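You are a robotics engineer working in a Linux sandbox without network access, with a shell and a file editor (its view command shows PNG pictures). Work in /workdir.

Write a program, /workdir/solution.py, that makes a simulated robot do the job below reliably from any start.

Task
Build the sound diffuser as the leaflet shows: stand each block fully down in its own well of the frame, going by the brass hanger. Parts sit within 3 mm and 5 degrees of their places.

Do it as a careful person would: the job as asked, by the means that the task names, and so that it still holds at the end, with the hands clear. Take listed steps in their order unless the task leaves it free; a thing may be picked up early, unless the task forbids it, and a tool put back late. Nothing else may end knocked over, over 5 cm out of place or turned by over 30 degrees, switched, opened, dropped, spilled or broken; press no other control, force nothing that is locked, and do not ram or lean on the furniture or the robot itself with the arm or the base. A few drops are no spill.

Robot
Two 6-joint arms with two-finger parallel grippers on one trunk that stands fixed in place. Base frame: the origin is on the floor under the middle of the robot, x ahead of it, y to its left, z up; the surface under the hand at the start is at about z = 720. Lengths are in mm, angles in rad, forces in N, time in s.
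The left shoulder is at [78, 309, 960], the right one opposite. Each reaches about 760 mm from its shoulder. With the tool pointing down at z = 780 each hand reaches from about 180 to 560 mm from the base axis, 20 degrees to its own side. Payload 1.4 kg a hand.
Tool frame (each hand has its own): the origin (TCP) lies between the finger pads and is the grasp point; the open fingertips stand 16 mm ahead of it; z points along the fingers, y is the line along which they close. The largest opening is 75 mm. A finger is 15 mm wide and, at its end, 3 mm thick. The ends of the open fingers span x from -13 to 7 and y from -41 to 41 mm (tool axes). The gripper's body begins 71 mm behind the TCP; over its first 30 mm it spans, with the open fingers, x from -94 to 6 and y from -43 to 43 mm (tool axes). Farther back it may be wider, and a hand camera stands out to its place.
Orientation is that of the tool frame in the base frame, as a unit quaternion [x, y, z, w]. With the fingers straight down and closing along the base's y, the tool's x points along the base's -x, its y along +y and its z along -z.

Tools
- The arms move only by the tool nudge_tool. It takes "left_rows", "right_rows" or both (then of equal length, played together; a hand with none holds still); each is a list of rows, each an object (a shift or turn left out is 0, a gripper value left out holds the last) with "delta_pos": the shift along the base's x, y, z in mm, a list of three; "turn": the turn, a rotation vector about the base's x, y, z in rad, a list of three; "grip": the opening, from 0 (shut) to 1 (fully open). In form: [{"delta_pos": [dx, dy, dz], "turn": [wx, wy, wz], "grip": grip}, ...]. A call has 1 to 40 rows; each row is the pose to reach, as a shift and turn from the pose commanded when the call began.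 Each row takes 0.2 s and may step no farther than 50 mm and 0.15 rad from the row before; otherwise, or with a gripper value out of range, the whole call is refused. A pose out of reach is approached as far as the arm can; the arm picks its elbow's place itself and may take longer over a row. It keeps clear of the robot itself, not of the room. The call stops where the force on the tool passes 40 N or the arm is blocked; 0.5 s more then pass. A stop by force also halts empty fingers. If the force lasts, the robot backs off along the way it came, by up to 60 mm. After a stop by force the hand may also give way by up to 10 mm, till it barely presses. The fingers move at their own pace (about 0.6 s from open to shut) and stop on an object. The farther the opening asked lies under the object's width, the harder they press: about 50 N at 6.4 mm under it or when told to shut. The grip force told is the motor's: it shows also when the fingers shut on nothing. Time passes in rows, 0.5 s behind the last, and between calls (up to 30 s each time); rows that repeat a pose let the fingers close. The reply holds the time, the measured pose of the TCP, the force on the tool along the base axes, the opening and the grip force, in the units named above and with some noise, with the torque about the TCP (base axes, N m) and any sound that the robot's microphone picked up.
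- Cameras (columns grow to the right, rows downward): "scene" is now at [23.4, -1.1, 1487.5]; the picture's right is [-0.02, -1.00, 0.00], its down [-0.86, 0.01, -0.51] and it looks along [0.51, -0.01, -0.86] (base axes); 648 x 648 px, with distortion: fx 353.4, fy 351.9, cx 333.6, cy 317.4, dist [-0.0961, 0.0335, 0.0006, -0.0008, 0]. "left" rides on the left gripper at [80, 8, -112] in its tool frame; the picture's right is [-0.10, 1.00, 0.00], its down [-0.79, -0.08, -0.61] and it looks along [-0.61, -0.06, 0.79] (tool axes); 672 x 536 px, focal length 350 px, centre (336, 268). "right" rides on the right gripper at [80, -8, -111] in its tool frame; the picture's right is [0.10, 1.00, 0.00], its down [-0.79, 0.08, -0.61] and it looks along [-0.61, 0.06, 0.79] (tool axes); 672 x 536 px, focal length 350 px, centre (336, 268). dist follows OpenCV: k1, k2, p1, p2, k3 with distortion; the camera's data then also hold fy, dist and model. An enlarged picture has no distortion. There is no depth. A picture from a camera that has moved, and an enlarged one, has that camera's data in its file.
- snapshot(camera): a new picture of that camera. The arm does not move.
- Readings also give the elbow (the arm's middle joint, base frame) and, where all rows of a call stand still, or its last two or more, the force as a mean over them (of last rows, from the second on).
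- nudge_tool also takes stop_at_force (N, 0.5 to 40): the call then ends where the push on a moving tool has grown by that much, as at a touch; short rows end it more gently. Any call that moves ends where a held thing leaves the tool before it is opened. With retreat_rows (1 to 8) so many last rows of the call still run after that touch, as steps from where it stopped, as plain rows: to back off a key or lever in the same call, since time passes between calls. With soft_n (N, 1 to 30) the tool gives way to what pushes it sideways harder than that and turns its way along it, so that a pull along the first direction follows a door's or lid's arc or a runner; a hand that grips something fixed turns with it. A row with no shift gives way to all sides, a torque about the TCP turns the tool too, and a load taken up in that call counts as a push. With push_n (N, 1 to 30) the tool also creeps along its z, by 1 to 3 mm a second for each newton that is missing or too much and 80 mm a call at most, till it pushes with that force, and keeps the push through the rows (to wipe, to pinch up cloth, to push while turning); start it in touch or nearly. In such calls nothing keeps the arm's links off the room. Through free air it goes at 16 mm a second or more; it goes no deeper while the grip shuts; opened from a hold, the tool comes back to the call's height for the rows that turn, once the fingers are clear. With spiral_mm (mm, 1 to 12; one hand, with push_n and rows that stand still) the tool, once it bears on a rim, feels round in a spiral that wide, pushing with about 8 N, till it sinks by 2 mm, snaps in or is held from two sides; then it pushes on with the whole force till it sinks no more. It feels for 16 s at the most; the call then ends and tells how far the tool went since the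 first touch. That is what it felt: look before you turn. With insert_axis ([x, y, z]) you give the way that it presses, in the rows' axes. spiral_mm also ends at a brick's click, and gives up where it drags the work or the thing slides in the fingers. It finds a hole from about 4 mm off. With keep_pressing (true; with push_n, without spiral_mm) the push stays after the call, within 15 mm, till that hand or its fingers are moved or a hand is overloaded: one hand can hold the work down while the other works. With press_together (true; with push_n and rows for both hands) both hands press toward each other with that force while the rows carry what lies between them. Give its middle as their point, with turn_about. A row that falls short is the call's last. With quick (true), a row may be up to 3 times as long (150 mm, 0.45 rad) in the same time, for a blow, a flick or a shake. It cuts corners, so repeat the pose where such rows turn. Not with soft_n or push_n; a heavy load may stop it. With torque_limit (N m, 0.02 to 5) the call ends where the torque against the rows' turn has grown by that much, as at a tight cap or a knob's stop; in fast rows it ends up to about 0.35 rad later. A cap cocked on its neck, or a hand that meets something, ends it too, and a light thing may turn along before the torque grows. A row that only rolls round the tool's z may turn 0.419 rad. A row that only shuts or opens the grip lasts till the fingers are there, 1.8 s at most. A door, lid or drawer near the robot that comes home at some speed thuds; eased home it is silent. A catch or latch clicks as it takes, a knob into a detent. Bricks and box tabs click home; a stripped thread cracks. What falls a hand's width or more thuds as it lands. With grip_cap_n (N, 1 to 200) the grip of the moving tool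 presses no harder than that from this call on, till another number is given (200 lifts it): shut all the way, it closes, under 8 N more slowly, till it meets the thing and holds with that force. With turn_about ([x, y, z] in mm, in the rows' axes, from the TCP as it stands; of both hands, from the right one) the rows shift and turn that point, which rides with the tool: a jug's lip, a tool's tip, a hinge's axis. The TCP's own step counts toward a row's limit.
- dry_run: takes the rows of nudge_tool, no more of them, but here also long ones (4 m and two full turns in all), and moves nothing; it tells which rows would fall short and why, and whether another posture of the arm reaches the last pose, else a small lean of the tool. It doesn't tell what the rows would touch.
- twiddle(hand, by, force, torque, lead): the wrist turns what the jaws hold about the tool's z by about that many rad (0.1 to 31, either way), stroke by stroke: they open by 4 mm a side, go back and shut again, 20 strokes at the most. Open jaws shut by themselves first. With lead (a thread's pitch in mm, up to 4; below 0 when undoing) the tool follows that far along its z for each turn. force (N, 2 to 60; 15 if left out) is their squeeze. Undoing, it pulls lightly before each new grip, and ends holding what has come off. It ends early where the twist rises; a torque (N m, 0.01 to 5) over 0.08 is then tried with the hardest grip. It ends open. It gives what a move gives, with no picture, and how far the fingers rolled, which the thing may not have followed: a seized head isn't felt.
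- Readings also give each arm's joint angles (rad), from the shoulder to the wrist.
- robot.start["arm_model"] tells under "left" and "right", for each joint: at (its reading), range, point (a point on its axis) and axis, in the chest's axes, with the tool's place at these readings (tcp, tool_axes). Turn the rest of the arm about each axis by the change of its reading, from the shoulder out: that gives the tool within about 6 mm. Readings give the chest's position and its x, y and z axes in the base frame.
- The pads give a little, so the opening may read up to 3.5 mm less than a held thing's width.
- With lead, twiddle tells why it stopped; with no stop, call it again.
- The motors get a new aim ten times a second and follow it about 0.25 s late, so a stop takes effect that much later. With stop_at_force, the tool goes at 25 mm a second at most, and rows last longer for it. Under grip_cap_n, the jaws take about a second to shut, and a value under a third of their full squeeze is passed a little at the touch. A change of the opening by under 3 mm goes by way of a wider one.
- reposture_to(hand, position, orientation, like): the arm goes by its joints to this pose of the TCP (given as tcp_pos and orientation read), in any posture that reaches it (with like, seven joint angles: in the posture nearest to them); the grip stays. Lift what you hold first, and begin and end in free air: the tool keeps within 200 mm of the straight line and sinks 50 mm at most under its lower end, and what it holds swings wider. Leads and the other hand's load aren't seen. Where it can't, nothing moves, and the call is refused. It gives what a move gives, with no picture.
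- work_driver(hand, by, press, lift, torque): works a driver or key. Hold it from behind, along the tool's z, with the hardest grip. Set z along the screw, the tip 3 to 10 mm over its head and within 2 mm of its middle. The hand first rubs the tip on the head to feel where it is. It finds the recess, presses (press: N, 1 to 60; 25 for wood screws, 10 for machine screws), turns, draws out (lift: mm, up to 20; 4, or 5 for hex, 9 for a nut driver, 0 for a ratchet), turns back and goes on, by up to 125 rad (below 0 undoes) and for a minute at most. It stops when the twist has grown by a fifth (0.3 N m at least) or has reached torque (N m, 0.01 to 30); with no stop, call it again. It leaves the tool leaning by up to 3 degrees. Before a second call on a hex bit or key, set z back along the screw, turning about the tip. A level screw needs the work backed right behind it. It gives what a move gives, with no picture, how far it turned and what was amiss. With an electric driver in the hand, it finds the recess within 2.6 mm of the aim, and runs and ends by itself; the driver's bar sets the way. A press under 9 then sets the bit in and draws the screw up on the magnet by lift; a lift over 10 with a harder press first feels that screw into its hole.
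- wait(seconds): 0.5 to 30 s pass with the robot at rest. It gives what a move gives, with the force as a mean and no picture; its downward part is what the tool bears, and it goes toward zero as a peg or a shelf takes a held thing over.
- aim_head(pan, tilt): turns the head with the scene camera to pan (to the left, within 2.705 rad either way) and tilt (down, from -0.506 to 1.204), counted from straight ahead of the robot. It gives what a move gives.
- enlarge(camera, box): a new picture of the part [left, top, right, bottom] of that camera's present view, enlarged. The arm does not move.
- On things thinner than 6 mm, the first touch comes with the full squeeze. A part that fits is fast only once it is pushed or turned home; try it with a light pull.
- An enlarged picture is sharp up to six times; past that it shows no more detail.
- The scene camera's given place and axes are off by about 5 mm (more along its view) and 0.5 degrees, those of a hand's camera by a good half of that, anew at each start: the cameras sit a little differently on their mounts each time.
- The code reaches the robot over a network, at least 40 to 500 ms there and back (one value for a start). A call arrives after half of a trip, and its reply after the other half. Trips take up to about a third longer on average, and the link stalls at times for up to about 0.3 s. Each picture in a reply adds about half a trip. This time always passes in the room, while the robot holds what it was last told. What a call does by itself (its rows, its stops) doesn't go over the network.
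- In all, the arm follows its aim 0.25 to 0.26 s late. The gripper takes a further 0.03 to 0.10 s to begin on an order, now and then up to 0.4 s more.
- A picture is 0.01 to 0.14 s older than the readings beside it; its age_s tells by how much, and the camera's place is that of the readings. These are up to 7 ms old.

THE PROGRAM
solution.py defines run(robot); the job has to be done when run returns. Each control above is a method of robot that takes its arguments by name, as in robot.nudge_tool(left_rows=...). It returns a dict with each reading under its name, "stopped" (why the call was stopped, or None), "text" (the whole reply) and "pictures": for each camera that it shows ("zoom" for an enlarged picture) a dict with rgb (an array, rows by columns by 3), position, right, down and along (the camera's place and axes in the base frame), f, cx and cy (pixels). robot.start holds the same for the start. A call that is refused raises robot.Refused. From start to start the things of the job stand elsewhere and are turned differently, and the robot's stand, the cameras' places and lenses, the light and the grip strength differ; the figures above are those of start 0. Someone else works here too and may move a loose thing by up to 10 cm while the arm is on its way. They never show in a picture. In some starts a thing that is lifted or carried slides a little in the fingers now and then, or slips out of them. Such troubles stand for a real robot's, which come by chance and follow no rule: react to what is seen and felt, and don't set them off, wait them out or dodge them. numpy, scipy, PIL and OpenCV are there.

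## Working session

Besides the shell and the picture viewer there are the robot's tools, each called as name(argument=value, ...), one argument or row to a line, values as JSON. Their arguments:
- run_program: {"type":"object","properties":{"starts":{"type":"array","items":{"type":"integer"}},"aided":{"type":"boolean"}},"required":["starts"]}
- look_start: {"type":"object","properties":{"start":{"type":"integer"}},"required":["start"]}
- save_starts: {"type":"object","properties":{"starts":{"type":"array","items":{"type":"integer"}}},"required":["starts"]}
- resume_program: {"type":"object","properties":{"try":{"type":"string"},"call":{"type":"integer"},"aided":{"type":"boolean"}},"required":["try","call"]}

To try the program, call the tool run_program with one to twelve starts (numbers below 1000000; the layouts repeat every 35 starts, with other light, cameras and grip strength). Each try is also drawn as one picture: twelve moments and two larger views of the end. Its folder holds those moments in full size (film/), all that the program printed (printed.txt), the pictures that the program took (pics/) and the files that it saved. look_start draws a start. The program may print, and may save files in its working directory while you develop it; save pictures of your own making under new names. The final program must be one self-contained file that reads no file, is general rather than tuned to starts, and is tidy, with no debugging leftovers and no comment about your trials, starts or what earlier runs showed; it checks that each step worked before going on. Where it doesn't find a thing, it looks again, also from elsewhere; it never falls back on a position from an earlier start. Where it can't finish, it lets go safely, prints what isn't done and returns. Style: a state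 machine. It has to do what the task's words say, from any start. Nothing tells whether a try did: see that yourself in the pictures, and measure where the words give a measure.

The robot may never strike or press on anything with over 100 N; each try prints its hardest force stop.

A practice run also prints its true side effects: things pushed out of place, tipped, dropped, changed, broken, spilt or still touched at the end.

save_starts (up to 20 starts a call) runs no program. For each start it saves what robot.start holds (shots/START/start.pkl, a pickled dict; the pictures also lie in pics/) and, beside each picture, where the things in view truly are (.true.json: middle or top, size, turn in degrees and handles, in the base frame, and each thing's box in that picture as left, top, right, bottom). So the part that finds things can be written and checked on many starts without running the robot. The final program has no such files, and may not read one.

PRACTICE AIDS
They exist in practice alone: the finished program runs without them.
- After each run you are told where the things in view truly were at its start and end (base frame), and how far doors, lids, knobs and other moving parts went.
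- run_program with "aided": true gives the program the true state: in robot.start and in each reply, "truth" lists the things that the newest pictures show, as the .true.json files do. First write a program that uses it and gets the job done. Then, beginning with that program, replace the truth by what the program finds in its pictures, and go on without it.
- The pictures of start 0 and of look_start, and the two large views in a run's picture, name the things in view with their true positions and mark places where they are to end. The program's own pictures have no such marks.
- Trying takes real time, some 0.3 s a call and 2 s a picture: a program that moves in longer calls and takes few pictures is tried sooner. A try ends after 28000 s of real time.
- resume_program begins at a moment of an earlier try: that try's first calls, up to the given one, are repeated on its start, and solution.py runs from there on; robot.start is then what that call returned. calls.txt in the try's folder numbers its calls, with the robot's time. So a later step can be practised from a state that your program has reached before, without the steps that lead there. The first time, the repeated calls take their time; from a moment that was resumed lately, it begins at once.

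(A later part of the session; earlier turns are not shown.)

View /workdir/runs/002_start0/film.png

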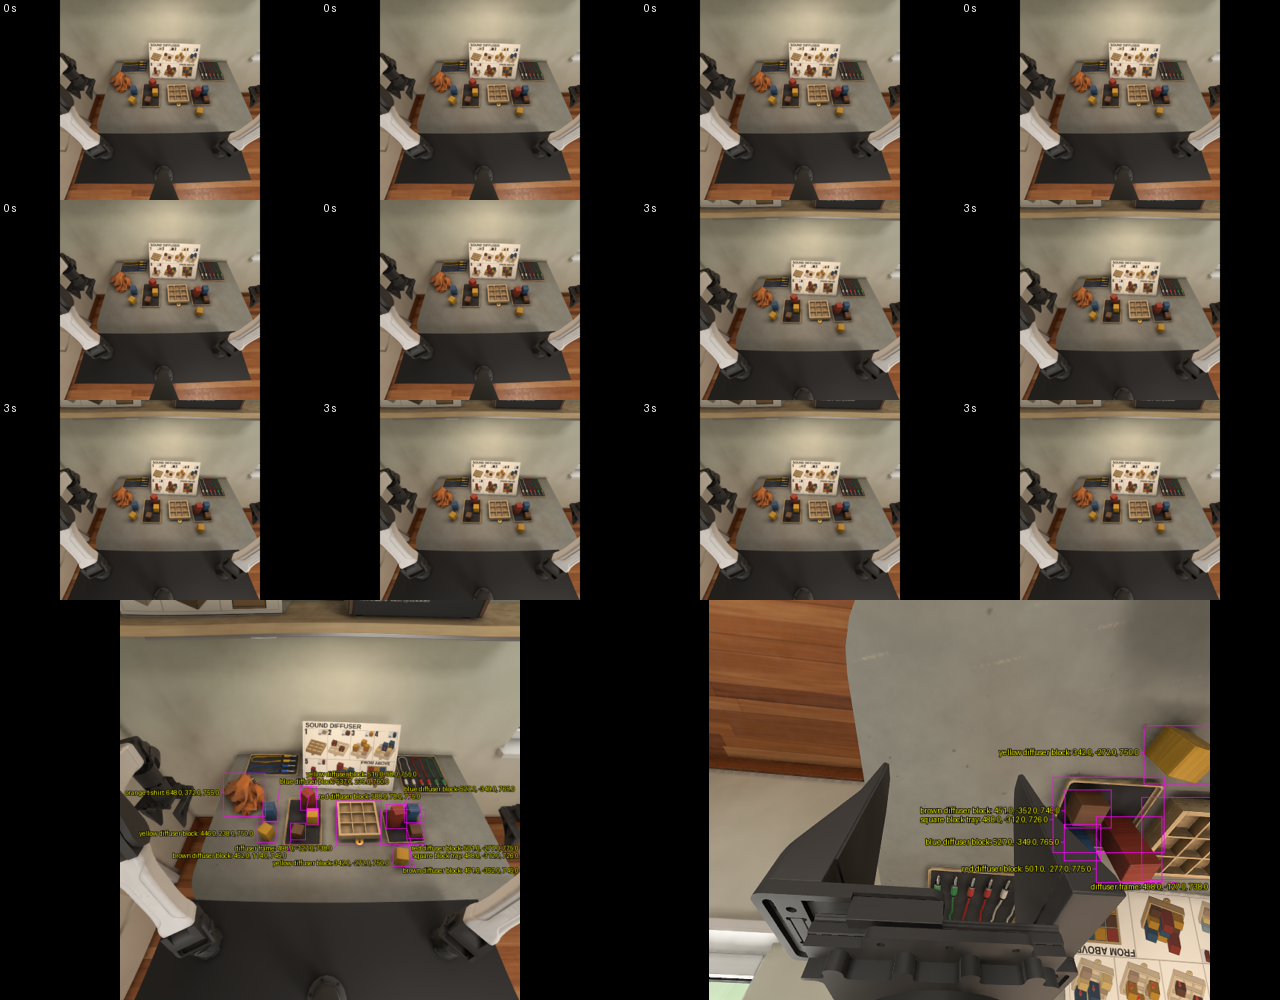

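View /workdir/runs/002_start0/pics/001_zoom.png

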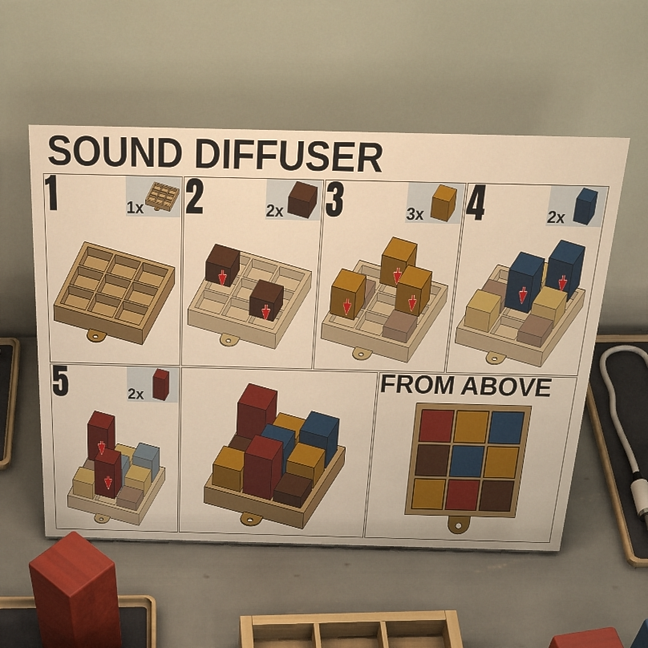

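View /workdir/runs/002_start0/pics/002_zoom.png

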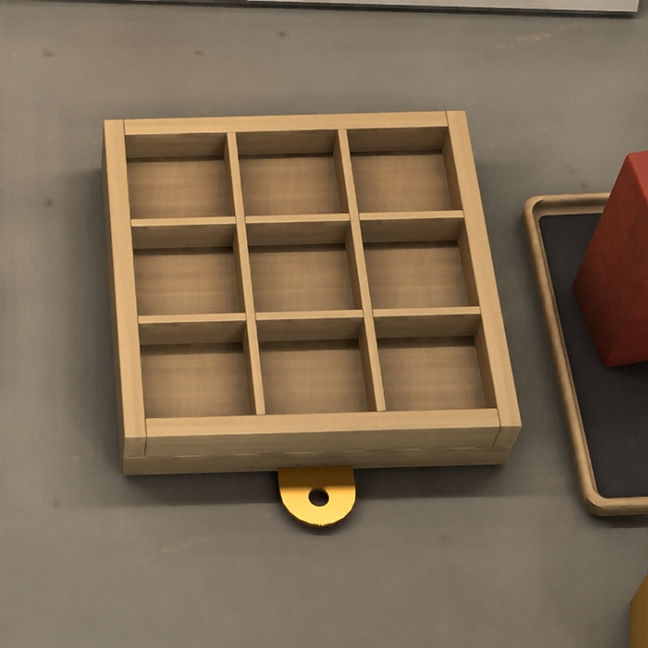

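View /workdir/runs/002_start0/pics/003_zoom.png

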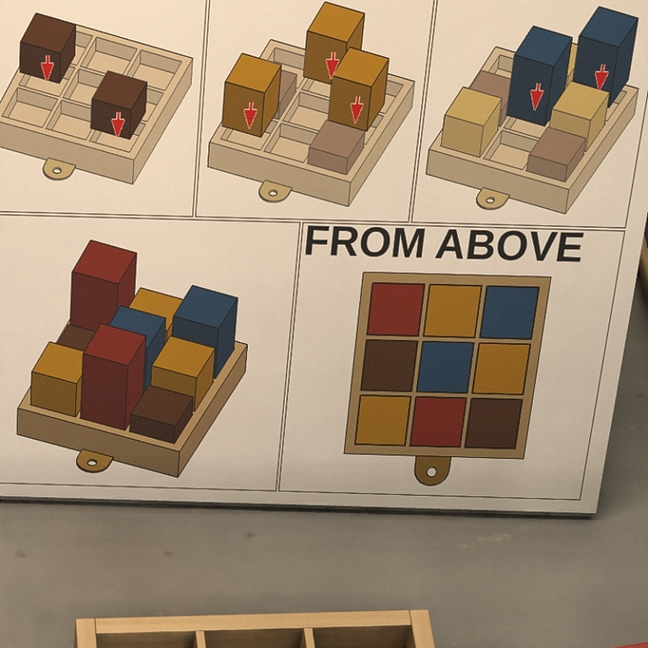

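```bash
mkdir -p /workdir/dev /workdir/src; cd /workdir; cat > dev/kin0.py <<'E'
import pickle,numpy as np
from scipy.spatial.transform import Rotation as Rot
np.set_printoptions(precision=4,suppress=True,linewidth=150)
for s in [0,1,13]:
  d=pickle.load(open(f'shots/{s}/start.pkl','rb'))
  for h in ['left','right']:
    m=d['arm_model'][h]
    q=np.array([0,0,0,np.pi/2,0,np.pi/2,0])
    R=np.eye(3);t=np.zeros(3)
    print(s,h)
    for i in [0,1,3,4,5,6]:
        p=np.array(m['point'][i]);a=np.array(m['axis'][i]);a/=np.linalg.norm(a)
        print('  ',i,R@p+t,R@a)
        r=Rot.from_rotvec(a*(q[i]-m['at'][i])).as_matrix()
        t=t+R@(p-r@p);R=R@r
    print('  tcp',R@np.array(m['tcp'])+t, (R@np.array(m['tool_axes']).T).T.round(3).tolist())
E
python3 dev/kin0.py | head -34
python3 - <<'E'
import json,numpy as np,cv2
c=json.load(open('/workdir/runs/002_start0/pics/002_zoom.json'))
im=cv2.imread('/workdir/runs/002_start0/pics/002_zoom.png')
R=np.array([c['right'],c['down'],c['along']]);p=np.array(c['position'])
def bp(u,v,z):
    d=R.T@np.array([(u-c['cx'])/c['f'],(v-c['cy'])/c['f'],1]);return p+d*(z-p[2])/d[2]
P=[bp(*uv,756) for uv in [(105,121),(465,111),(521,426),(125,437)]]
print(np.round(P,1),np.mean(P,0),[np.linalg.norm(P[i]-P[i-1]) for i in range(4)])
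ctr=np.mean(P,0);ex=(P[1]-P[0]+P[2]-P[3]);ex/=np.linalg.norm(ex);ey=np.cross(ex,[0,0,1])
g=np.arange(-100,100,0.2);X,Y=np.meshgrid(g,g)
W=ctr+X[...,None]*ex+Y[...,None]*ey
C=(W-p)@R.T
o=cv2.remap(im,(C[...,0]/C[...,2]*c['f']+c['cx']).astype('f'),(C[...,1]/C[...,2]*c['f']+c['cy']).astype('f'),cv2.INTER_CUBIC)
cv2.imwrite('/tmp/g.png',o)
gr=o.astype(float).mean(2)
from scipy.signal import find_peaks
for prof in [gr[470:580].mean(0),gr[:,200:300].mean(1)]:
    dd=np.gradient(prof);pk,_=find_peaks(abs(dd),height=1.5)
    print([(round(g[k],1),round(dd[k],1)) for k in pk].__repr__().replace('np.float64',''))
E
```

```text
0 left
   0 [ 60.  300.  -40.9] [ 0.  0. -1.]
   1 [ 80.0369 299.9729   0.    ] [-0.0001  1.      0.    ]
   3 [ 80.0073 300.0043 264.0066] [-0.0001  1.      0.    ]
   4 [325.0497 300.001  323.9528] [-0.0001  1.      0.    ]
   5 [399.0543 299.995  363.3713] [-0. -0.  1.]
   6 [434.3528 300.0089 323.877 ] [-1.     -0.0001 -0.0001]
  tcp [565.3525 300.0483 279.9707] [[0.0, -0.0, -1.0], [-0.0, 1.0, 0.0], [1.0, 0.0, 0.0]]
0 right
   0 [  60.  -300.   -40.9] [0. 0. 1.]
   1 [  80.0122 -300.0324    0.    ] [-0.  1.  0.]
   3 [  80.0127 -299.9452  264.0156] [-0.  1. -0.]
   4 [ 325.02   -299.9814  324.0429] [-0.  1. -0.]
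   5 [ 399.0905 -299.9741  363.4938] [-0. -0. -1.]
   6 [ 434.3236 -299.9699  324.0018] [ 1. -0.  0.]
  tcp [ 565.3758 -300.0036  279.9456] [[-0.0, 0.0, -1.0], [-0.0, 1.0, 0.0], [1.0, -0.0, 0.0]]
1 left
   0 [ 60.  300.  -40.9] [ 0.  0. -1.]
   1 [ 79.9541 299.9463  -0.    ] [0.0001 1.     0.    ]
   3 [ 80.0063 300.0122 263.9612] [ 0.0001  1.     -0.    ]
   4 [324.9589 299.9231 323.9918] [0.0001 1.     0.    ]
   5 [398.9488 300.0054 363.5531] [-0.0002  0.      1.    ]
   6 [434.2647 299.9419 324.0547] [-1.      0.0001 -0.0001]
  tcp [565.226  299.9215 279.9886] [[0.0, -0.0, -1.0], [0.0, 1.0, -0.0], [1.0, -0.0, 0.0]]
1 right
   0 [  60.  -300.   -40.9] [0. 0. 1.]
   1 [  79.9462 -299.9826    0.    ] [0. 1. 0.]
   3 [  80.0348 -299.9495  263.9684] [ 0.  1. -0.]
   4 [ 325.0275 -299.9609  323.9925] [0. 1. 0.]
   5 [ 399.0144 -300.0161  363.4925] [-0.  0. -1.]
   6 [ 434.3296 -300.0005  324.0127] [ 1.      0.0001 -0.    ]
  tcp [ 565.2678 -299.9785  279.9246] [[0.0, 0.0, -1.0], [-0.0, 1.0, -0.0], [1.0, 0.0, -0.0]]
13 left
   0 [ 60.  300.  -40.9] [ 0.  0. -1.]
[[ 587.3  -47.7  756. ]
 [ 590.2 -209.6  756. ]
 [ 428.3 -211.8  756. ]
 [ 425.9  -49.8  756. ]] [ 507.91940876 -129.72293444  756.        ] [np.float64(161.47344455322138), np.float64(161.84628485233955), np.float64(161.98062808988675), np.float64(161.9938940782399)]
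[((-83.8), (2.6)), ((-82.2), (-2.3)), ((-81.4), (28.6)), ((-80.4), (-1.7)), ((-73.6), (2.8)), ((-72.8), (-24.8)), ((-72.0), (2.6)), ((-29.6), (-4.1)), ((-28.4), (1.7)), ((-27.8), (-2.6)), ((-27.0), (30.2)), ((-26.0), (-3.6)), ((-24.0), (2.9)), ((-23.2), (-24.5)), ((-22.4), (3.1)), ((19.0), (-5.3)), ((21.2), (1.9)), ((21.8), (-3.0)), ((22.8), (30.6)), ((23.6), (-3.9)), ((25.6), (3.5)), ((26.4), (-25.8)), ((27.2), (3.0)), ((67.6), (-5.1)), ((71.4), (-1.9)), ((72.4), (25.2)), ((80.2), (3.3)), ((81.0), (-28.3)), ((81.8), (4.2))]
[((-82.6), (-2.6)), ((-81.6), (15.5)), ((-80.4), (-2.3)), ((-77.4), (2.2)), ((-74.0), (3.7)), ((-73.0), (-22.0)), ((-70.8), (-1.5)), ((-68.0), (-1.6)), ((-60.2), (-4.9)), ((-59.4), (1.9)), ((-57.4), (13.3)), ((-54.6), (1.8)), ((-28.2), (-2.3)), ((-27.2), (14.8)), ((-26.2), (-1.8)), ((-24.4), (4.5)), ((-23.4), (-24.1)), ((-22.4), (2.8)), ((-11.6), (-7.6)), ((-9.4), (1.9)), ((-7.8), (13.4)), ((11.4), (1.9)), ((21.4), (-1.9)), ((22.6), (12.8)), ((23.4), (-1.7)), ((25.4), (5.5)), ((26.2), (-27.0)), ((27.2), (2.6)), ((36.8), (-5.6)), ((40.2), (1.6)), ((42.0), (10.8)), ((71.4), (-2.4)), ((72.2), (15.1)), ((76.4), (1.8)), ((79.8), (3.1)), ((80.8), (-18.4)), ((82.2), (-1.9)), ((84.4), (-1.8)), ((89.8), (2.6)), ((90.6), (-6.4)), ((98.0), (-11.5)), ((98.8), (2.5))]
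```

```bash
cd /workdir; cat > dev/reach.py <<'E'
import numpy as np
from scipy.spatial.transform import Rotation as Rot
def ik(side,p,R):
    W=p-166.3*R[:,2]-44*R[:,0]-np.array([60,300*side,960])
    az=np.arctan2(W[1],W[0]);r=np.hypot(*W[:2])-20
    L=Rot.from_euler('z',-az).as_matrix()@R
    pitch=np.arctan2(-L[2,2],L[0,2]);sw=np.arcsin(L[1,2]);roll=np.arctan2(L[1,0],L[1,1])
    a=r-74*np.cos(pitch);b=W[2]+74*np.sin(pitch)
    return np.hypot(a,b),pitch,sw,roll
def tool(yaw,lean):
    return Rot.from_euler('z',yaw,degrees=True).as_matrix()@Rot.from_euler('y',-lean,degrees=True).as_matrix()@np.diag([-1,1,-1])
print('max',264+252.24)
for side,pts in [(-1,[(450,-170),(500,-120),(550,-70),(600,-50),(645,10),(655,-60),(605,-447),(340,-230),(340,0)]),(1,[(340,100),(516,58),(590,96),(656,136),(618,58),(583,29),(450,-70),(500,-120),(550,-170),(560,-215),(655,-160)])]:
  for x,y in pts:
    o=[]
    for yaw in [-90,-45,0,45,90]:
      for z in [775,880]:
        ok=[l for l in range(-10,80,2) if ik(side,np.array([x,y,z]),tool(yaw,l))[0]<505 and abs(ik(side,np.array([x,y,z]),tool(yaw,l))[3])<2]
        o.append(f'{ok[0]:3d}' if ok else '  -')
      o.append('|')
    print(side,(x,y),' '.join(o))
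E
python3 dev/reach.py
```

```text
max 516.24
-1 (450, -170) -10 -10 | -10 -10 | -10 -10 | -10 -10 | -10 -10 |
-1 (500, -120) -10 -10 | -10  -2 |   0   6 |   0   6 | -10  -2 |
-1 (550, -70) -10   - |  26  46 |  16  22 |  16  22 |  22  36 |
-1 (600, -50)   -   - |   -   - |  30  36 |  30  34 |  64  70 |
-1 (645, 10)   -   - |   -   - |  50  54 |  48  50 |   -   - |
-1 (655, -60)   -   - |   -   - |  42  46 |  42  48 |   -   - |
-1 (605, -447)   -   - |  22  28 |  22  28 |  32  44 |   -   - |
-1 (340, -230) -10 -10 | -10 -10 | -10 -10 | -10 -10 | -10 -10 |
-1 (340, 0)   -   - | -10 -10 | -10 -10 | -10 -10 | -10 -10 |
1 (340, 100) -10 -10 | -10 -10 | -10 -10 | -10 -10 |   -   - |
1 (516, 58)   8  20 |  10  16 |  10  16 |   8  28 | -10 -10 |
1 (590, 96)  50  66 |  24  28 |  22  28 |  42  56 |   -   - |
1 (656, 136)   -   - |  38  42 |  36  40 |  66  70 |   -   - |
1 (618, 58)  78  78 |  34  38 |  34  38 |   -   - |   -   - |
1 (583, 29)  52  60 |  28  34 |  30  34 |   -   - |   -   - |
1 (450, -70)  16  24 |  16  20 |  16  24 |   -   - |   -   - |
1 (500, -120)  42  48 |  32  36 |  40  46 |   -   - |   -   - |
1 (550, -170)  74  74 |  50  54 |  70  72 |   -   - |   -   - |
1 (560, -215)   -   - |  64  66 |   -   - |   -   - |   -   - |
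1 (655, -160)   -   - |   -   - |   -   - |   -   - |   -   - |
```

```bash
cd /workdir; cat > solution.py <<'E'
import numpy as np, pickle
from scipy.spatial.transform import Rotation as Rot
def ik(side,p,R):
    W=p-166.3*R[:,2]-44*R[:,0]-np.array([60,300*side,960])
    az=np.arctan2(W[1],W[0]);r=np.hypot(*W[:2])-20
    L=Rot.from_euler('z',-az).as_matrix()@R
    pitch=np.arctan2(-L[2,2],L[0,2]);sw=np.arcsin(L[1,2]);roll=np.arctan2(L[1,0],L[1,1])
    a=r-74*np.cos(pitch);b=W[2]+74*np.sin(pitch)
    return np.hypot(a,b),pitch,sw,roll
def run(robot):
    log=[]
    sc=robot.start['pictures']['scene']
    C=sc['position'];Rc=np.array([sc['right'],sc['down'],sc['along']])
    def zoom(P,half):
        c=Rc@(P-C);u=c[0]/c[2]*sc['f']+sc['cx'];v=c[1]/c[2]*sc['f']+sc['cy']
        return robot.enlarge(camera='scene',box=[u-half,v-half,u+half,v+half])['pictures']['zoom']
    p=np.array([400.,-40,960])
    ray=p-C;ray/=np.linalg.norm(ray)
    up=np.cross(ray,[0,1,0]);up/=np.linalg.norm(up);lf=np.cross(up,ray)
    for name,ang,mode in [('side',60,'y+'),('side2',60,'y-'),('top',40,'x+'),('top2',0,'x+')]:
        z=np.cos(np.radians(ang))*up+np.sin(np.radians(ang))*lf
        if mode[0]=='y':
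            y=ray*(1 if mode[1]=='+' else -1);x=np.cross(y,z)
        else:
            x=ray;y=np.cross(z,x)
        R=np.c_[x,y,z]
        pp=p+z*90
        print(name,ik(-1,pp,R))
        try:
            r=robot.reposture_to(hand='right',position=pp.tolist(),orientation=Rot.from_matrix(R).as_quat().tolist())
        except robot.Refused as e:
            print('refused',e);continue
        r=robot.wait(seconds=1)
        print(pp,r['right_tcp_pos'],r['right_joint angles'])
        log.append((name,r,zoom(p,85)))
        if name in('top','side','side2'):
            robot.nudge_tool(right_rows=[{'grip':0.6}])
            r=robot.wait(seconds=0.5)
            log.append((name+'c',r,zoom(p+z*60,45)))
            robot.snapshot(camera='right')
            robot.nudge_tool(right_rows=[{'grip':1}])
    pickle.dump(log,open('log.pkl','wb'))
E
```

```text
(no output)
```

run_program(
  starts=[0],
  aided=true,
)

```text
start 0: the program ran to its end; ended at 0 s after 4 calls; force stops 0; side effects: none; picture: runs/003_start0/film.png
truly, at the start (base frame, mm): diffuser frame middle [498.0, -127.0, 738.0], turned -89.0 degrees; red diffuser block middle [588.0, 78.0, 775.0], turned 44.0 degrees; yellow diffuser block middle [446.0, 238.0, 750.0], turned -30.0 degrees; blue diffuser block middle [537.0, 235.0, 760.0], turned 94.0 degrees; brown diffuser block middle [452.0, 114.0, 745.0], turned 167.0 degrees; blue diffuser block middle [527.0, -349.0, 765.0], turned -88.0 degrees; yellow diffuser block middle [342.0, -272.0, 750.0], turned -10.0 degrees; yellow diffuser block middle [516.0, 58.0, 755.0], turned -90.0 degrees; red diffuser block middle [501.0, -277.0, 775.0], turned 100.0 degrees; brown diffuser block middle [451.0, -352.0, 745.0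], turned -88.0 degrees; orange t-shirt middle [648.0, 372.0, 755.0], its own corners (two of the hem, then the upper outer ends) [[653.0, 452.0, 722.0], [671.0, 377.0, 721.0], [550.0, 355.0, 721.0], [721.0, 432.0, 723.0]], the middle of its top edge [596.0, 280.0, 722.0], 17% lying open; square block tray middle [488.0, -312.0, 726.0], turned -88.0 degrees
truly, at the end (base frame, mm): diffuser frame middle [498.0, -127.0, 738.0], turned -89.0 degrees; red diffuser block middle [588.0, 78.0, 775.0], turned 44.0 degrees; yellow diffuser block middle [446.0, 238.0, 750.0], turned -30.0 degrees; blue diffuser block middle [537.0, 235.0, 760.0], turned 94.0 degrees; brown diffuser block middle [452.0, 114.0, 745.0], turned 167.0 degrees; blue diffuser block middle [527.0, -349.0, 765.0], turned -88.0 degrees; yellow diffuser block middle [342.0, -272.0, 750.0], turned -10.0 degrees; yellow diffuser block middle [516.0, 58.0, 755.0], turned -90.0 degrees; red diffuser block middle [501.0, -277.0, 775.0], turned 100.0 degrees; brown diffuser block middle [451.0, -352.0, 745.0], turned -88.0 degrees; orange t-shirt middle [648.0, 372.0, 755.0], its own corners (two of the hem, then the upper outer ends) [[653.0, 452.0, 722.0], [671.0, 377.0, 721.0], [550.0, 355.0, 721.0], [721.0, 432.0, 723.0]], the middle of its top edge [596.0, 280.0, 722.0], 17% lying open; square block tray middle [488.0, -312.0, 726.0], turned -88.0 degrees
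side (np.float64(266.97020292084534), np.float64(-0.27599282507696027), np.float64(0.424666417922114), np.float64(-2.030587688236282))
refused it found no way there; nothing moved
side2 (np.float64(288.336450390475), np.float64(-0.3072740662922669), np.float64(0.6077706593046257), np.float64(1.1740980755532757))
refused it found no way there; nothing moved
top (np.float64(254.66026078113032), np.float64(-0.4286292803716985), np.float64(0.09457204233577274), np.float64(-0.4250803511524803))
refused it found no way there; nothing moved
top2 (np.float64(299.1375140506594), np.float64(-0.8003550867045909), np.float64(-0.6271438644879269), np.float64(-0.6037827608990284))
refused it found no way there; nothing moved
```

```bash
cd /workdir; cat > dev/lib0.py <<'E'
import numpy as np, pickle, cv2
from scipy.spatial.transform import Rotation as Rot
np.set_printoptions(precision=2,suppress=True,linewidth=170)
SIDE={'left':1,'right':-1}
def pose(R=None,p=(0,0,0)):
    T=np.eye(4)
    if R is not None:T[:3,:3]=R
    T[:3,3]=p;return T
def rot(v): return Rot.from_rotvec(v).as_matrix()
def rvec(R): return Rot.from_matrix(R).as_rotvec()
def tool(yaw,lean):
    return rot([0,0,np.radians(yaw)])@rot([0,-np.radians(lean),0])@np.diag([-1.,1,-1])
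def ik(hand,T):
    s=SIDE[hand];R=T[:3,:3]
    W=T[:3,3]-166.3*R[:,2]-44*R[:,0]-np.array([60,300*s,960])
    az=np.arctan2(W[1],W[0]);r=np.hypot(*W[:2])-20
    L=rot([0,0,-az])@R
    pitch=np.arctan2(-L[2,2],L[0,2]);sw=np.arcsin(L[1,2]);roll=np.arctan2(L[1,0],L[1,1])
    a=r-74*np.cos(pitch);b=W[2]+74*np.sin(pitch);d=np.hypot(a,b)
    if d>516: return None
    q1=np.arctan2(a,b)-np.arccos((264**2+d*d-252.24**2)/(2*264*d))
    q3=np.pi-np.arccos((264**2+252.24**2-d*d)/(2*264*252.24))+np.arctan2(60,245)
    return np.array([-s*az,q1,0,q3,pitch-q1-q3+np.pi/2,np.pi/2+s*sw,-s*roll])
class Arm:
    def __init__(s,robot,hand):
        s.robot=robot;s.hand=hand;s.read(robot.start);s.cmd=s.T.copy()
    def read(s,r):
        s.r=r;h=s.hand
        s.T=pose(Rot.from_quat(r[h+'_orientation']).as_matrix(),r[h+'_tcp_pos']);s.q=np.array(r[h+'_joint angles']);s.F=np.array(r[h+'_ft_force']);s.open=r[h+'_opening']
    def move(s,T,step=30,astep=0.1,hold=0,grip=None,**kw):
        d=T[:3,3]-s.cmd[:3,3];w=rvec(T[:3,:3]@s.cmd[:3,:3].T)
        n=max(1,int(np.ceil(max(np.linalg.norm(d)/step,np.linalg.norm(w)/astep))))
        rows=[{'delta_pos':(d*min(i,n)/n).tolist(),'turn':(w*min(i,n)/n).tolist()} for i in range(1,n+1+hold)]
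        if grip is not None:
            for r in rows:r['grip']=grip
        r=s.robot.nudge_tool(**{s.hand+'_rows':rows},**kw)
        s.read(r);s.cmd=T.copy()
        if r['stopped']: print('STOP',r['stopped'])
        return r
    def err(s):
        return np.r_[s.T[:3,3]-s.cmd[:3,3],np.degrees(rvec(s.T[:3,:3]@s.cmd[:3,:3].T))]
def zoom(robot,P,half,sc=None):
    sc=sc or robot.start['pictures']['scene']
    c=np.array([sc['right'],sc['down'],sc['along']])@(np.array(P)-sc['position']);u=c[0]/c[2]*sc['f']+sc['cx'];v=c[1]/c[2]*sc['f']+sc['cy']
    return robot.enlarge(camera='scene',box=[u-half,v-half,u+half,v+half])['pictures']['zoom']
E
cat dev/lib0.py > solution.py; cat >> solution.py <<'E'
def run(robot):
    L=Arm(robot,'left');R=Arm(robot,'right');log=[]
    print(ik('left',L.T),L.q,ik('right',R.T),R.q)
    # left camera looks along -y
    L.move(pose(tool(-90,45),[400,150,960]),hold=2)
    print(L.err(),ik('left',L.T),L.q)
    for name,yaw,lean,p in [('side',0,0,[380,-120,900]),('front',-90,0,[400,-120,900]),('back',90,0,[400,-170,900]),('flat',60,60,[440,-60,900])]:
        R.move(pose(tool(0,0),p),hold=2)
        R.move(pose(tool(yaw,lean),p),hold=2)
        print(name,R.err(),ik('right',R.T),R.q,R.F)
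        for g in [1,0.6]:
            R.move(R.cmd,grip=g,hold=3)
            log.append((name,g,R.r,robot.enlarge(camera='left',box=[176,40,496,400])['pictures']['zoom'],zoom(robot,R.T[:3,3]-60*R.T[:3,2],85),robot.snapshot(camera='right')['pictures']['right']))
    pickle.dump(log,open('log.pkl','wb'))
E
```

```text
(no output)
```

run_program(
  starts=[0],
  aided=true,
)

```text
start 0: the program ran to its end; ended at 49 s after 41 calls; force stops 0; side effects: none; picture: runs/004_start0/film.png
truly, at the start (base frame, mm): diffuser frame middle [498.0, -127.0, 738.0], turned -89.0 degrees; red diffuser block middle [588.0, 78.0, 775.0], turned 44.0 degrees; yellow diffuser block middle [446.0, 238.0, 750.0], turned -30.0 degrees; blue diffuser block middle [537.0, 235.0, 760.0], turned 94.0 degrees; brown diffuser block middle [452.0, 114.0, 745.0], turned 167.0 degrees; blue diffuser block middle [527.0, -349.0, 765.0], turned -88.0 degrees; yellow diffuser block middle [342.0, -272.0, 750.0], turned -10.0 degrees; yellow diffuser block middle [516.0, 58.0, 755.0], turned -90.0 degrees; red diffuser block middle [501.0, -277.0, 775.0], turned 100.0 degrees; brown diffuser block middle [451.0, -352.0, 745.0], turned -88.0 degrees; orange t-shirt middle [648.0, 372.0, 755.0], its own corners (two of the hem, then the upper outer ends) [[653.0, 452.0, 722.0], [671.0, 377.0, 721.0], [550.0, 355.0, 721.0], [721.0, 432.0, 723.0]], the middle of its top edge [596.0, 280.0, 722.0], 17% lying open; square block tray middle [488.0, -312.0, 726.0], turned -88.0 degrees
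truly, at the end (base frame, mm): diffuser frame middle [498.0, -127.0, 738.0], turned -89.0 degrees; red diffuser block middle [588.0, 78.0, 775.0], turned 44.0 degrees; yellow diffuser block middle [446.0, 238.0, 750.0], turned -30.0 degrees; blue diffuser block middle [537.0, 235.0, 760.0], turned 94.0 degrees; brown diffuser block middle [452.0, 114.0, 745.0], turned 167.0 degrees; yellow diffuser block middle [342.0, -272.0, 750.0], turned -10.0 degrees; yellow diffuser block middle [516.0, 58.0, 755.0], turned -90.0 degrees; red diffuser block middle [501.0, -277.0, 775.0], turned 100.0 degrees; brown diffuser block middle [451.0, -352.0, 745.0], turned -88.0 degrees; long block tray middle [516.0, 96.0, 726.0], turned -90.0 degrees; square block tray middle [488.0, -312.0, 726.0], turned -88.0 degrees; diffuser leaflet middle [785.0, -103.0, 853.0], turned -93.0 degrees; orange t-shirt middle [648.0, 372.0, 755.0], its own corners (two of the hem, then the upper outer ends) [[653.0, 452.0, 722.0], [671.0, 377.0, 721.0], [550.0, 355.0, 721.0], [721.0, 432.0, 723.0]], the middle of its top edge [596.0, 280.0, 722.0], 17% lying open
[-0.48  0.45  0.    1.4   1.28  1.57 -0.47] [-0.48  0.45  0.    1.4   1.28  1.58 -0.47] [-0.77  0.43  0.    1.44  1.27  1.58 -0.76] [-0.77  0.42  0.    1.45  1.26  1.58 -0.76]
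[-2.    2.2  -0.7   0.83  0.7   0.85] [ 0.19  0.23  0.    1.71  1.01  0.82 -1.29] [ 0.18  0.23  0.    1.71  1.01  0.81 -1.29]
side [-0.3   0.9   0.8   0.46 -0.34  0.57] [0.46 0.54 0.   1.45 1.14 1.57 0.45] [0.46 0.54 0.   1.45 1.14 1.57 0.45] [-4.3 -2.2 -1.2]
front [-2.   -0.5  -1.5  -0.    0.65  0.65] [0.38 0.4  0.   1.67 1.08 1.57 1.94] [0.38 0.4  0.   1.67 1.09 1.57 1.94] [5.  1.8 0.5]
back [-1.5  -0.2  -0.9  -0.16  0.49 -0.49] [ 0.47  0.46  0.    1.58  1.11  1.57 -1.09] [ 0.47  0.46  0.    1.58  1.11  1.57 -1.09] [3.4 1.6 0.5]
flat [-0.8  -0.6  -2.8  -0.59  0.99 -0.78] [ 0.4   0.25  0.    2.2  -0.24  1.04 -0.35] [ 0.4   0.25  0.    2.2  -0.24  1.04 -0.35] [ 2.6  1.2 -1. ]
```

```bash
cd /workdir; python3 -c "
import pickle,numpy as np,cv2
log=pickle.load(open('runs/004_start0/log.pkl','rb'))
rows=[]
for e in log[0::2]:
    print(e[3]['rgb'].shape,e[3]['f'],e[3]['cx'],e[3]['cy'])
    rows.append(np.vstack([cv2.resize(p['rgb'],(450,int(450*p['rgb'].shape[0]/p['rgb'].shape[1])),interpolation=cv2.INTER_AREA) for p in e[3:6]]))
cv2.imwrite('/tmp/g.png',np.hstack(rows)[...,::-1])
for t in log[-1][2]['truth']:
    if 'block' not in t['name'] or 'tray' in t['name']:print(t)
"
```

```text
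(536, 672, 3) 521.3 336.0 339.5
(536, 672, 3) 521.3 336.0 339.5
(536, 672, 3) 521.3 336.0 339.5
(536, 672, 3) 521.3 336.0 339.5
{'name': 'diffuser frame', 'centre': [498.0, -127.0, 738.0], 'size': [165.0, 193.0, 36.0], 'yaw': -89.0, 'tilt': 0, 'foot_top_z': [720.0, 756.0]}
{'name': 'long block tray', 'centre': [516.0, 96.0, 726.0], 'size': [150.0, 235.0, 12.0], 'yaw': -90.0, 'tilt': 0, 'foot_top_z': [720.0, 732.0]}
{'name': 'square block tray', 'centre': [488.0, -312.0, 726.0], 'size': [150.0, 160.0, 12.0], 'yaw': -88.0, 'tilt': 0, 'foot_top_z': [720.0, 732.0]}
{'name': 'diffuser leaflet', 'centre': [785.0, -103.0, 853.0], 'size': [420.0, 193.0, 265.0], 'yaw': -93.0, 'tilt': 0, 'foot_top_z': [720.0, 985.0]}
{'name': 'orange t-shirt', 'centre': [648.0, 372.0, 755.0], 'corners': [[585.0, 269.0, 727.0], [733.0, 333.0, 730.0], [716.0, 480.0, 724.0], [548.0, 400.0, 726.0]], 'top_z': 848.0, 'own_corners': [[653.0, 452.0, 722.0], [671.0, 377.0, 721.0], [550.0, 355.0, 721.0], [721.0, 432.0, 723.0]], 'lies_open': 0.17, 'neck': [596.0, 280.0, 722.0]}
```

View /tmp/g.png

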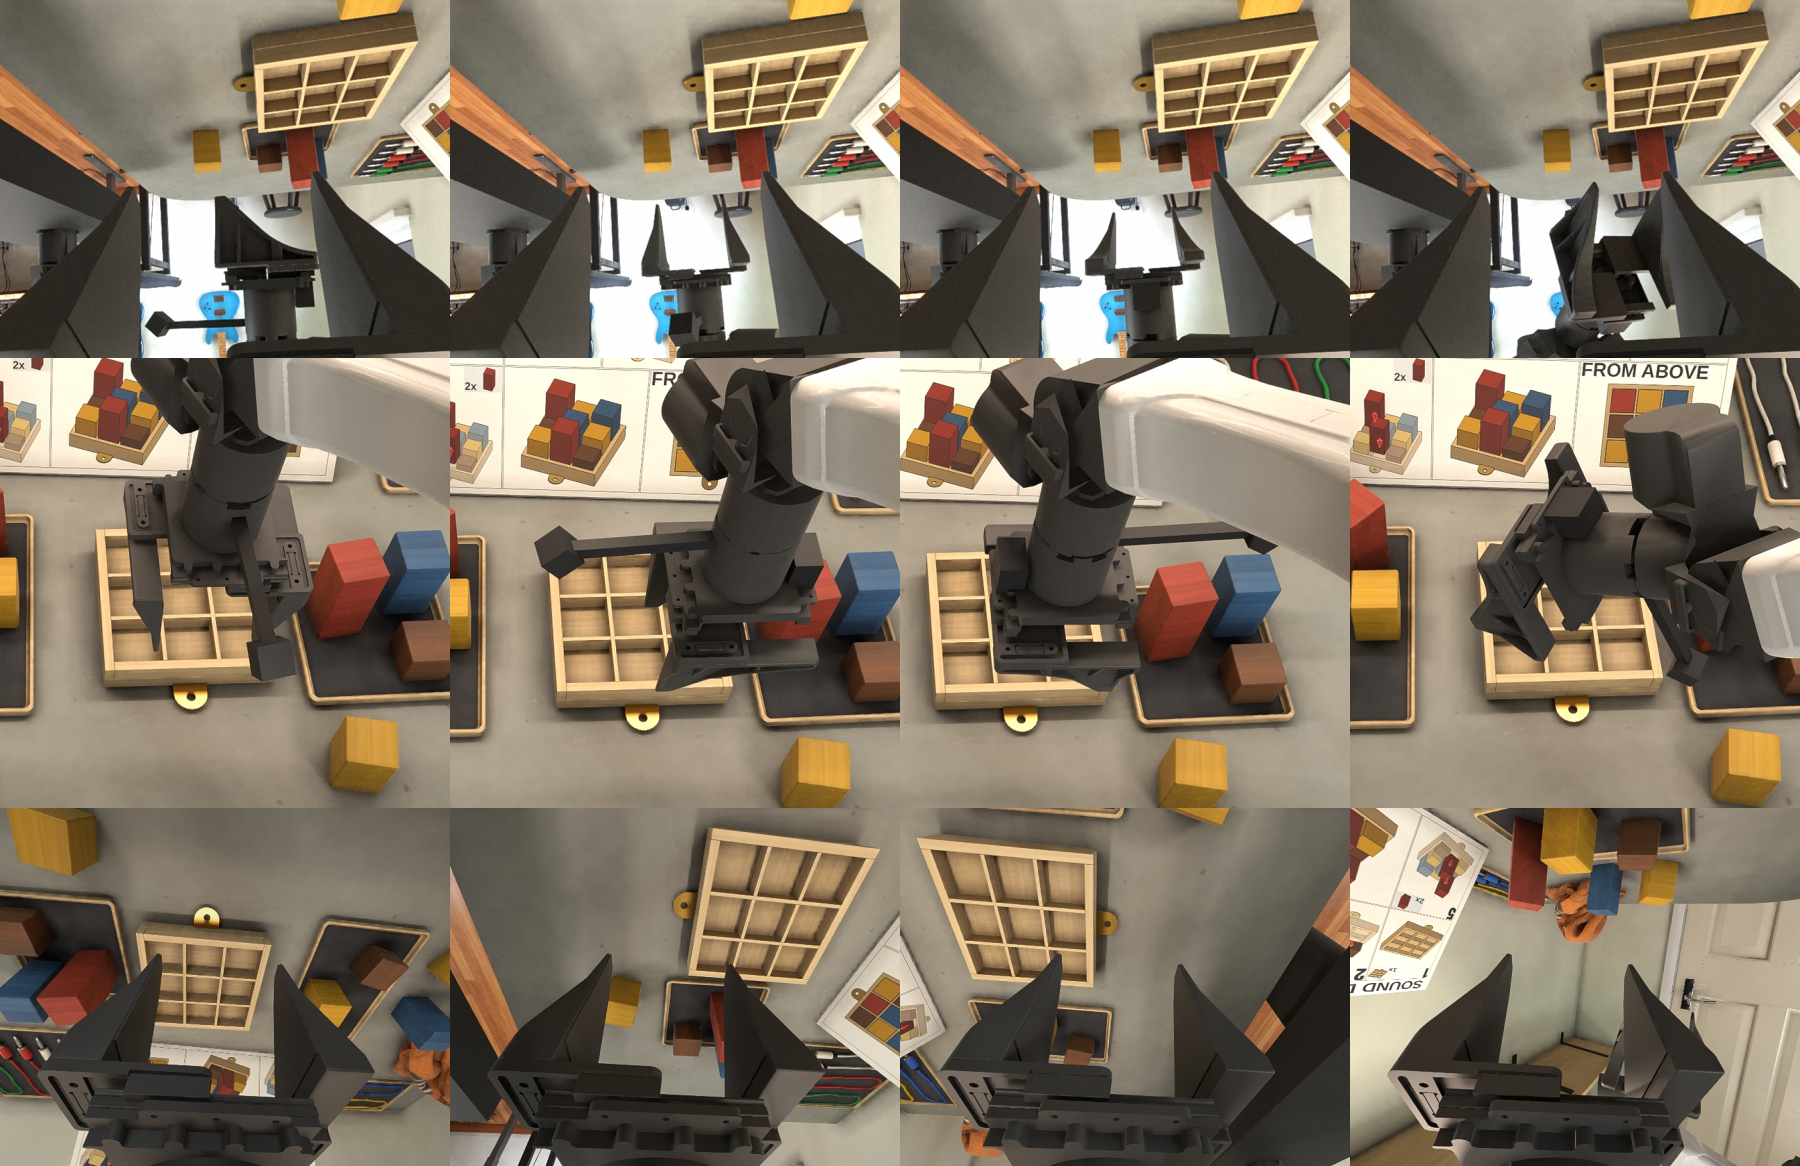

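```bash
cd /workdir; cat > dev/grip.py <<'E'
import sys;sys.path.insert(0,'dev')
from lib0 import *
log=pickle.load(open('runs/004_start0/log.pkl','rb'))
def rect(e,pi,axis,off):
    r=e[2];T=pose(Rot.from_quat(r['right_orientation']).as_matrix(),r['right_tcp_pos']);c=e[pi]
    a=np.arange(-130,120,1/3.2);z=np.arange(-170,50,1/3.2);A,Z=np.meshgrid(a,z)
    P=np.stack([A,0*A+off,Z] if axis==0 else [0*A+off,A,Z],-1)@T[:3,:3].T+T[:3,3]
    C=(P-c['position'])@np.array([c['right'],c['down'],c['along']]).T
    o=cv2.remap(c['rgb'],(C[...,0]/C[...,2]*c['f']+c['cx']).astype('f'),(C[...,1]/C[...,2]*c['f']+c['cy']).astype('f'),cv2.INTER_CUBIC)
    o=(255*(o/255.)**0.55).astype('uint8')
    for v in range(-120,120,20):
        u=int((v+130)*3.2);o[:,u]=(0,255,0) if v==0 else o[:,u]//2+np.array([0,100,100],'uint8');cv2.putText(o,str(v),(u,12),0,.4,(255,0,0))
    for v in range(-160,50,20):
        u=int((v+170)*3.2);o[u]=(0,255,0) if v==0 else o[u]//2+np.array([0,100,100],'uint8');cv2.putText(o,str(v),(0,u),0,.4,(255,0,0))
    return o
g=np.vstack([np.hstack([rect(log[0],3,0,38),rect(log[2],3,1,0)]),np.hstack([rect(log[1],3,0,-8),rect(log[5],3,1,0)])])
cv2.imwrite('/tmp/g.png',g[...,::-1])
print([e[2]['right_opening'] for e in log])
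for e in log[::2]:
    r=e[2];T=pose(Rot.from_quat(r['right_orientation']).as_matrix(),r['right_tcp_pos']);c=e[5]
    print((np.linalg.inv(T)@pose(np.array([c['right'],c['down'],c['along']]).T,c['position'])).round(4)[:3].tolist())
E
python3 dev/grip.py
```

```text
[75.0, 45.0, 75.0, 45.0, 75.0, 45.0, 75.0, 45.0]
[[0.0966, -0.7878, -0.6082, 79.516], [0.9953, 0.077, 0.0584, -6.9198], [0.0008, -0.6111, 0.7916, -110.5409]]
[[0.0954, -0.786, -0.6108, 80.5818], [0.9955, 0.076, 0.0577, -7.5509], [0.0011, -0.6135, 0.7897, -110.3978]]
[[0.0985, -0.7881, -0.6076, 79.3633], [0.9951, 0.0762, 0.0623, -8.1048], [-0.0029, -0.6108, 0.7918, -110.369]]
[[0.0971, -0.7881, -0.6078, 80.6556], [0.9952, 0.0759, 0.0607, -7.9475], [-0.0018, -0.6109, 0.7917, -110.3732]]
```

View /tmp/g.png

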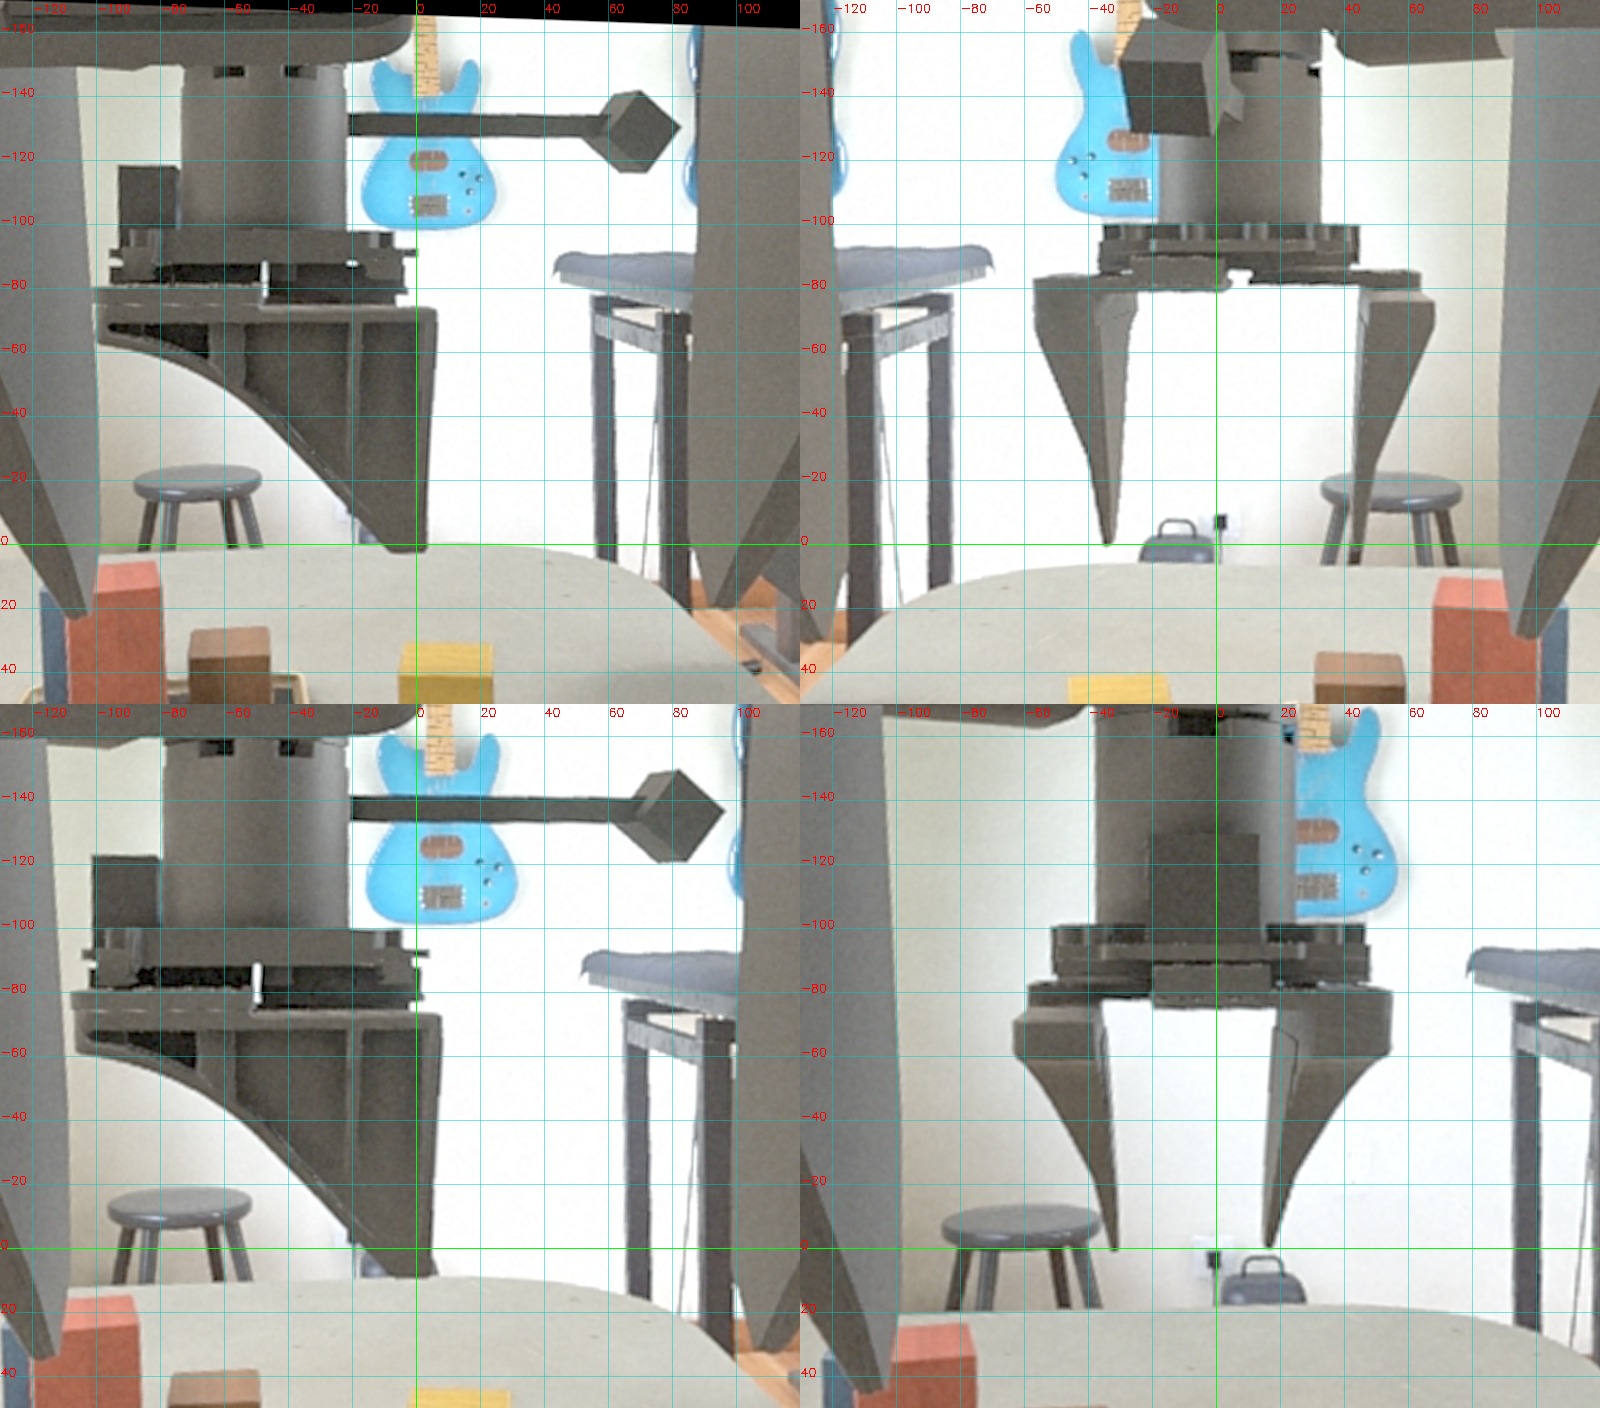

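```bash
cd /workdir; cat dev/lib0.py > solution.py; cat >> solution.py <<'E'
def best(hand,p,yaw0):
    for lean in range(10,60,3):
        c=[]
        for k in range(4):
            yaw=(yaw0+90*k+180)%360-180
            T=pose(tool(yaw,lean),p);q=ik(hand,T)
            if q is not None and q[3]>0.6 and abs(q[4])<1.45 and abs(q[6])<1.5 and abs(yaw)<80:c.append((abs(q[6]),k,T))
        if c:return min(c)[2]
def run(robot):
    A={h:Arm(robot,h) for h in SIDE};log=[]
    tr=robot.start['truth']
    for h,p in [('left',[320,480,960]),('right',[270,-560,960])]:
        A[h].move(pose(tool(0,0),p),step=45)
    sc=robot.snapshot(camera='scene');tr=sc['truth'];sc=sc['pictures']['scene']
    fr=[t for t in tr if 'frame' in t['name']][0]
    D={'truth':tr,'scene':sc,'tiles':[zoom(robot,[490,y,750],324*sc['f']/1000,sc) for y in (130,-310)],'leaf':zoom(robot,[780,-90,830],324*sc['f']/1200,sc),'hand':[]}
    def look(h,T,name):
        if T is None: return
        a=A[h];a.move(T,step=40,hold=2)
        D['hand'].append(dict(hand=h,name=name,cmd=a.cmd,T=a.T,q=a.q,F=a.F,pic=robot.snapshot(camera=h)['pictures'][h]))
    for t in tr:
        if 'diffuser block' in t['name'] and t['centre'][1]>0:
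            look('left',best('left',[t['centre'][0]-10,t['centre'][1],880],t['yaw']),t)
    A['left'].move(pose(tool(0,0),[320,480,960]),step=45)
    for t in tr:
        if 'diffuser block' in t['name'] and t['centre'][1]<=0:
            look('right',best('right',[t['centre'][0]-10,t['centre'][1],880],t['yaw']),t)
    for dx,dy in [(-50,-50),(0,0),(50,50)]:
        look('right',best('right',[fr['centre'][0]+dx,fr['centre'][1]+dy,880],fr['yaw']),fr)
    pickle.dump(D,open('log.pkl','wb'))
E
```

```text
(no output)
```

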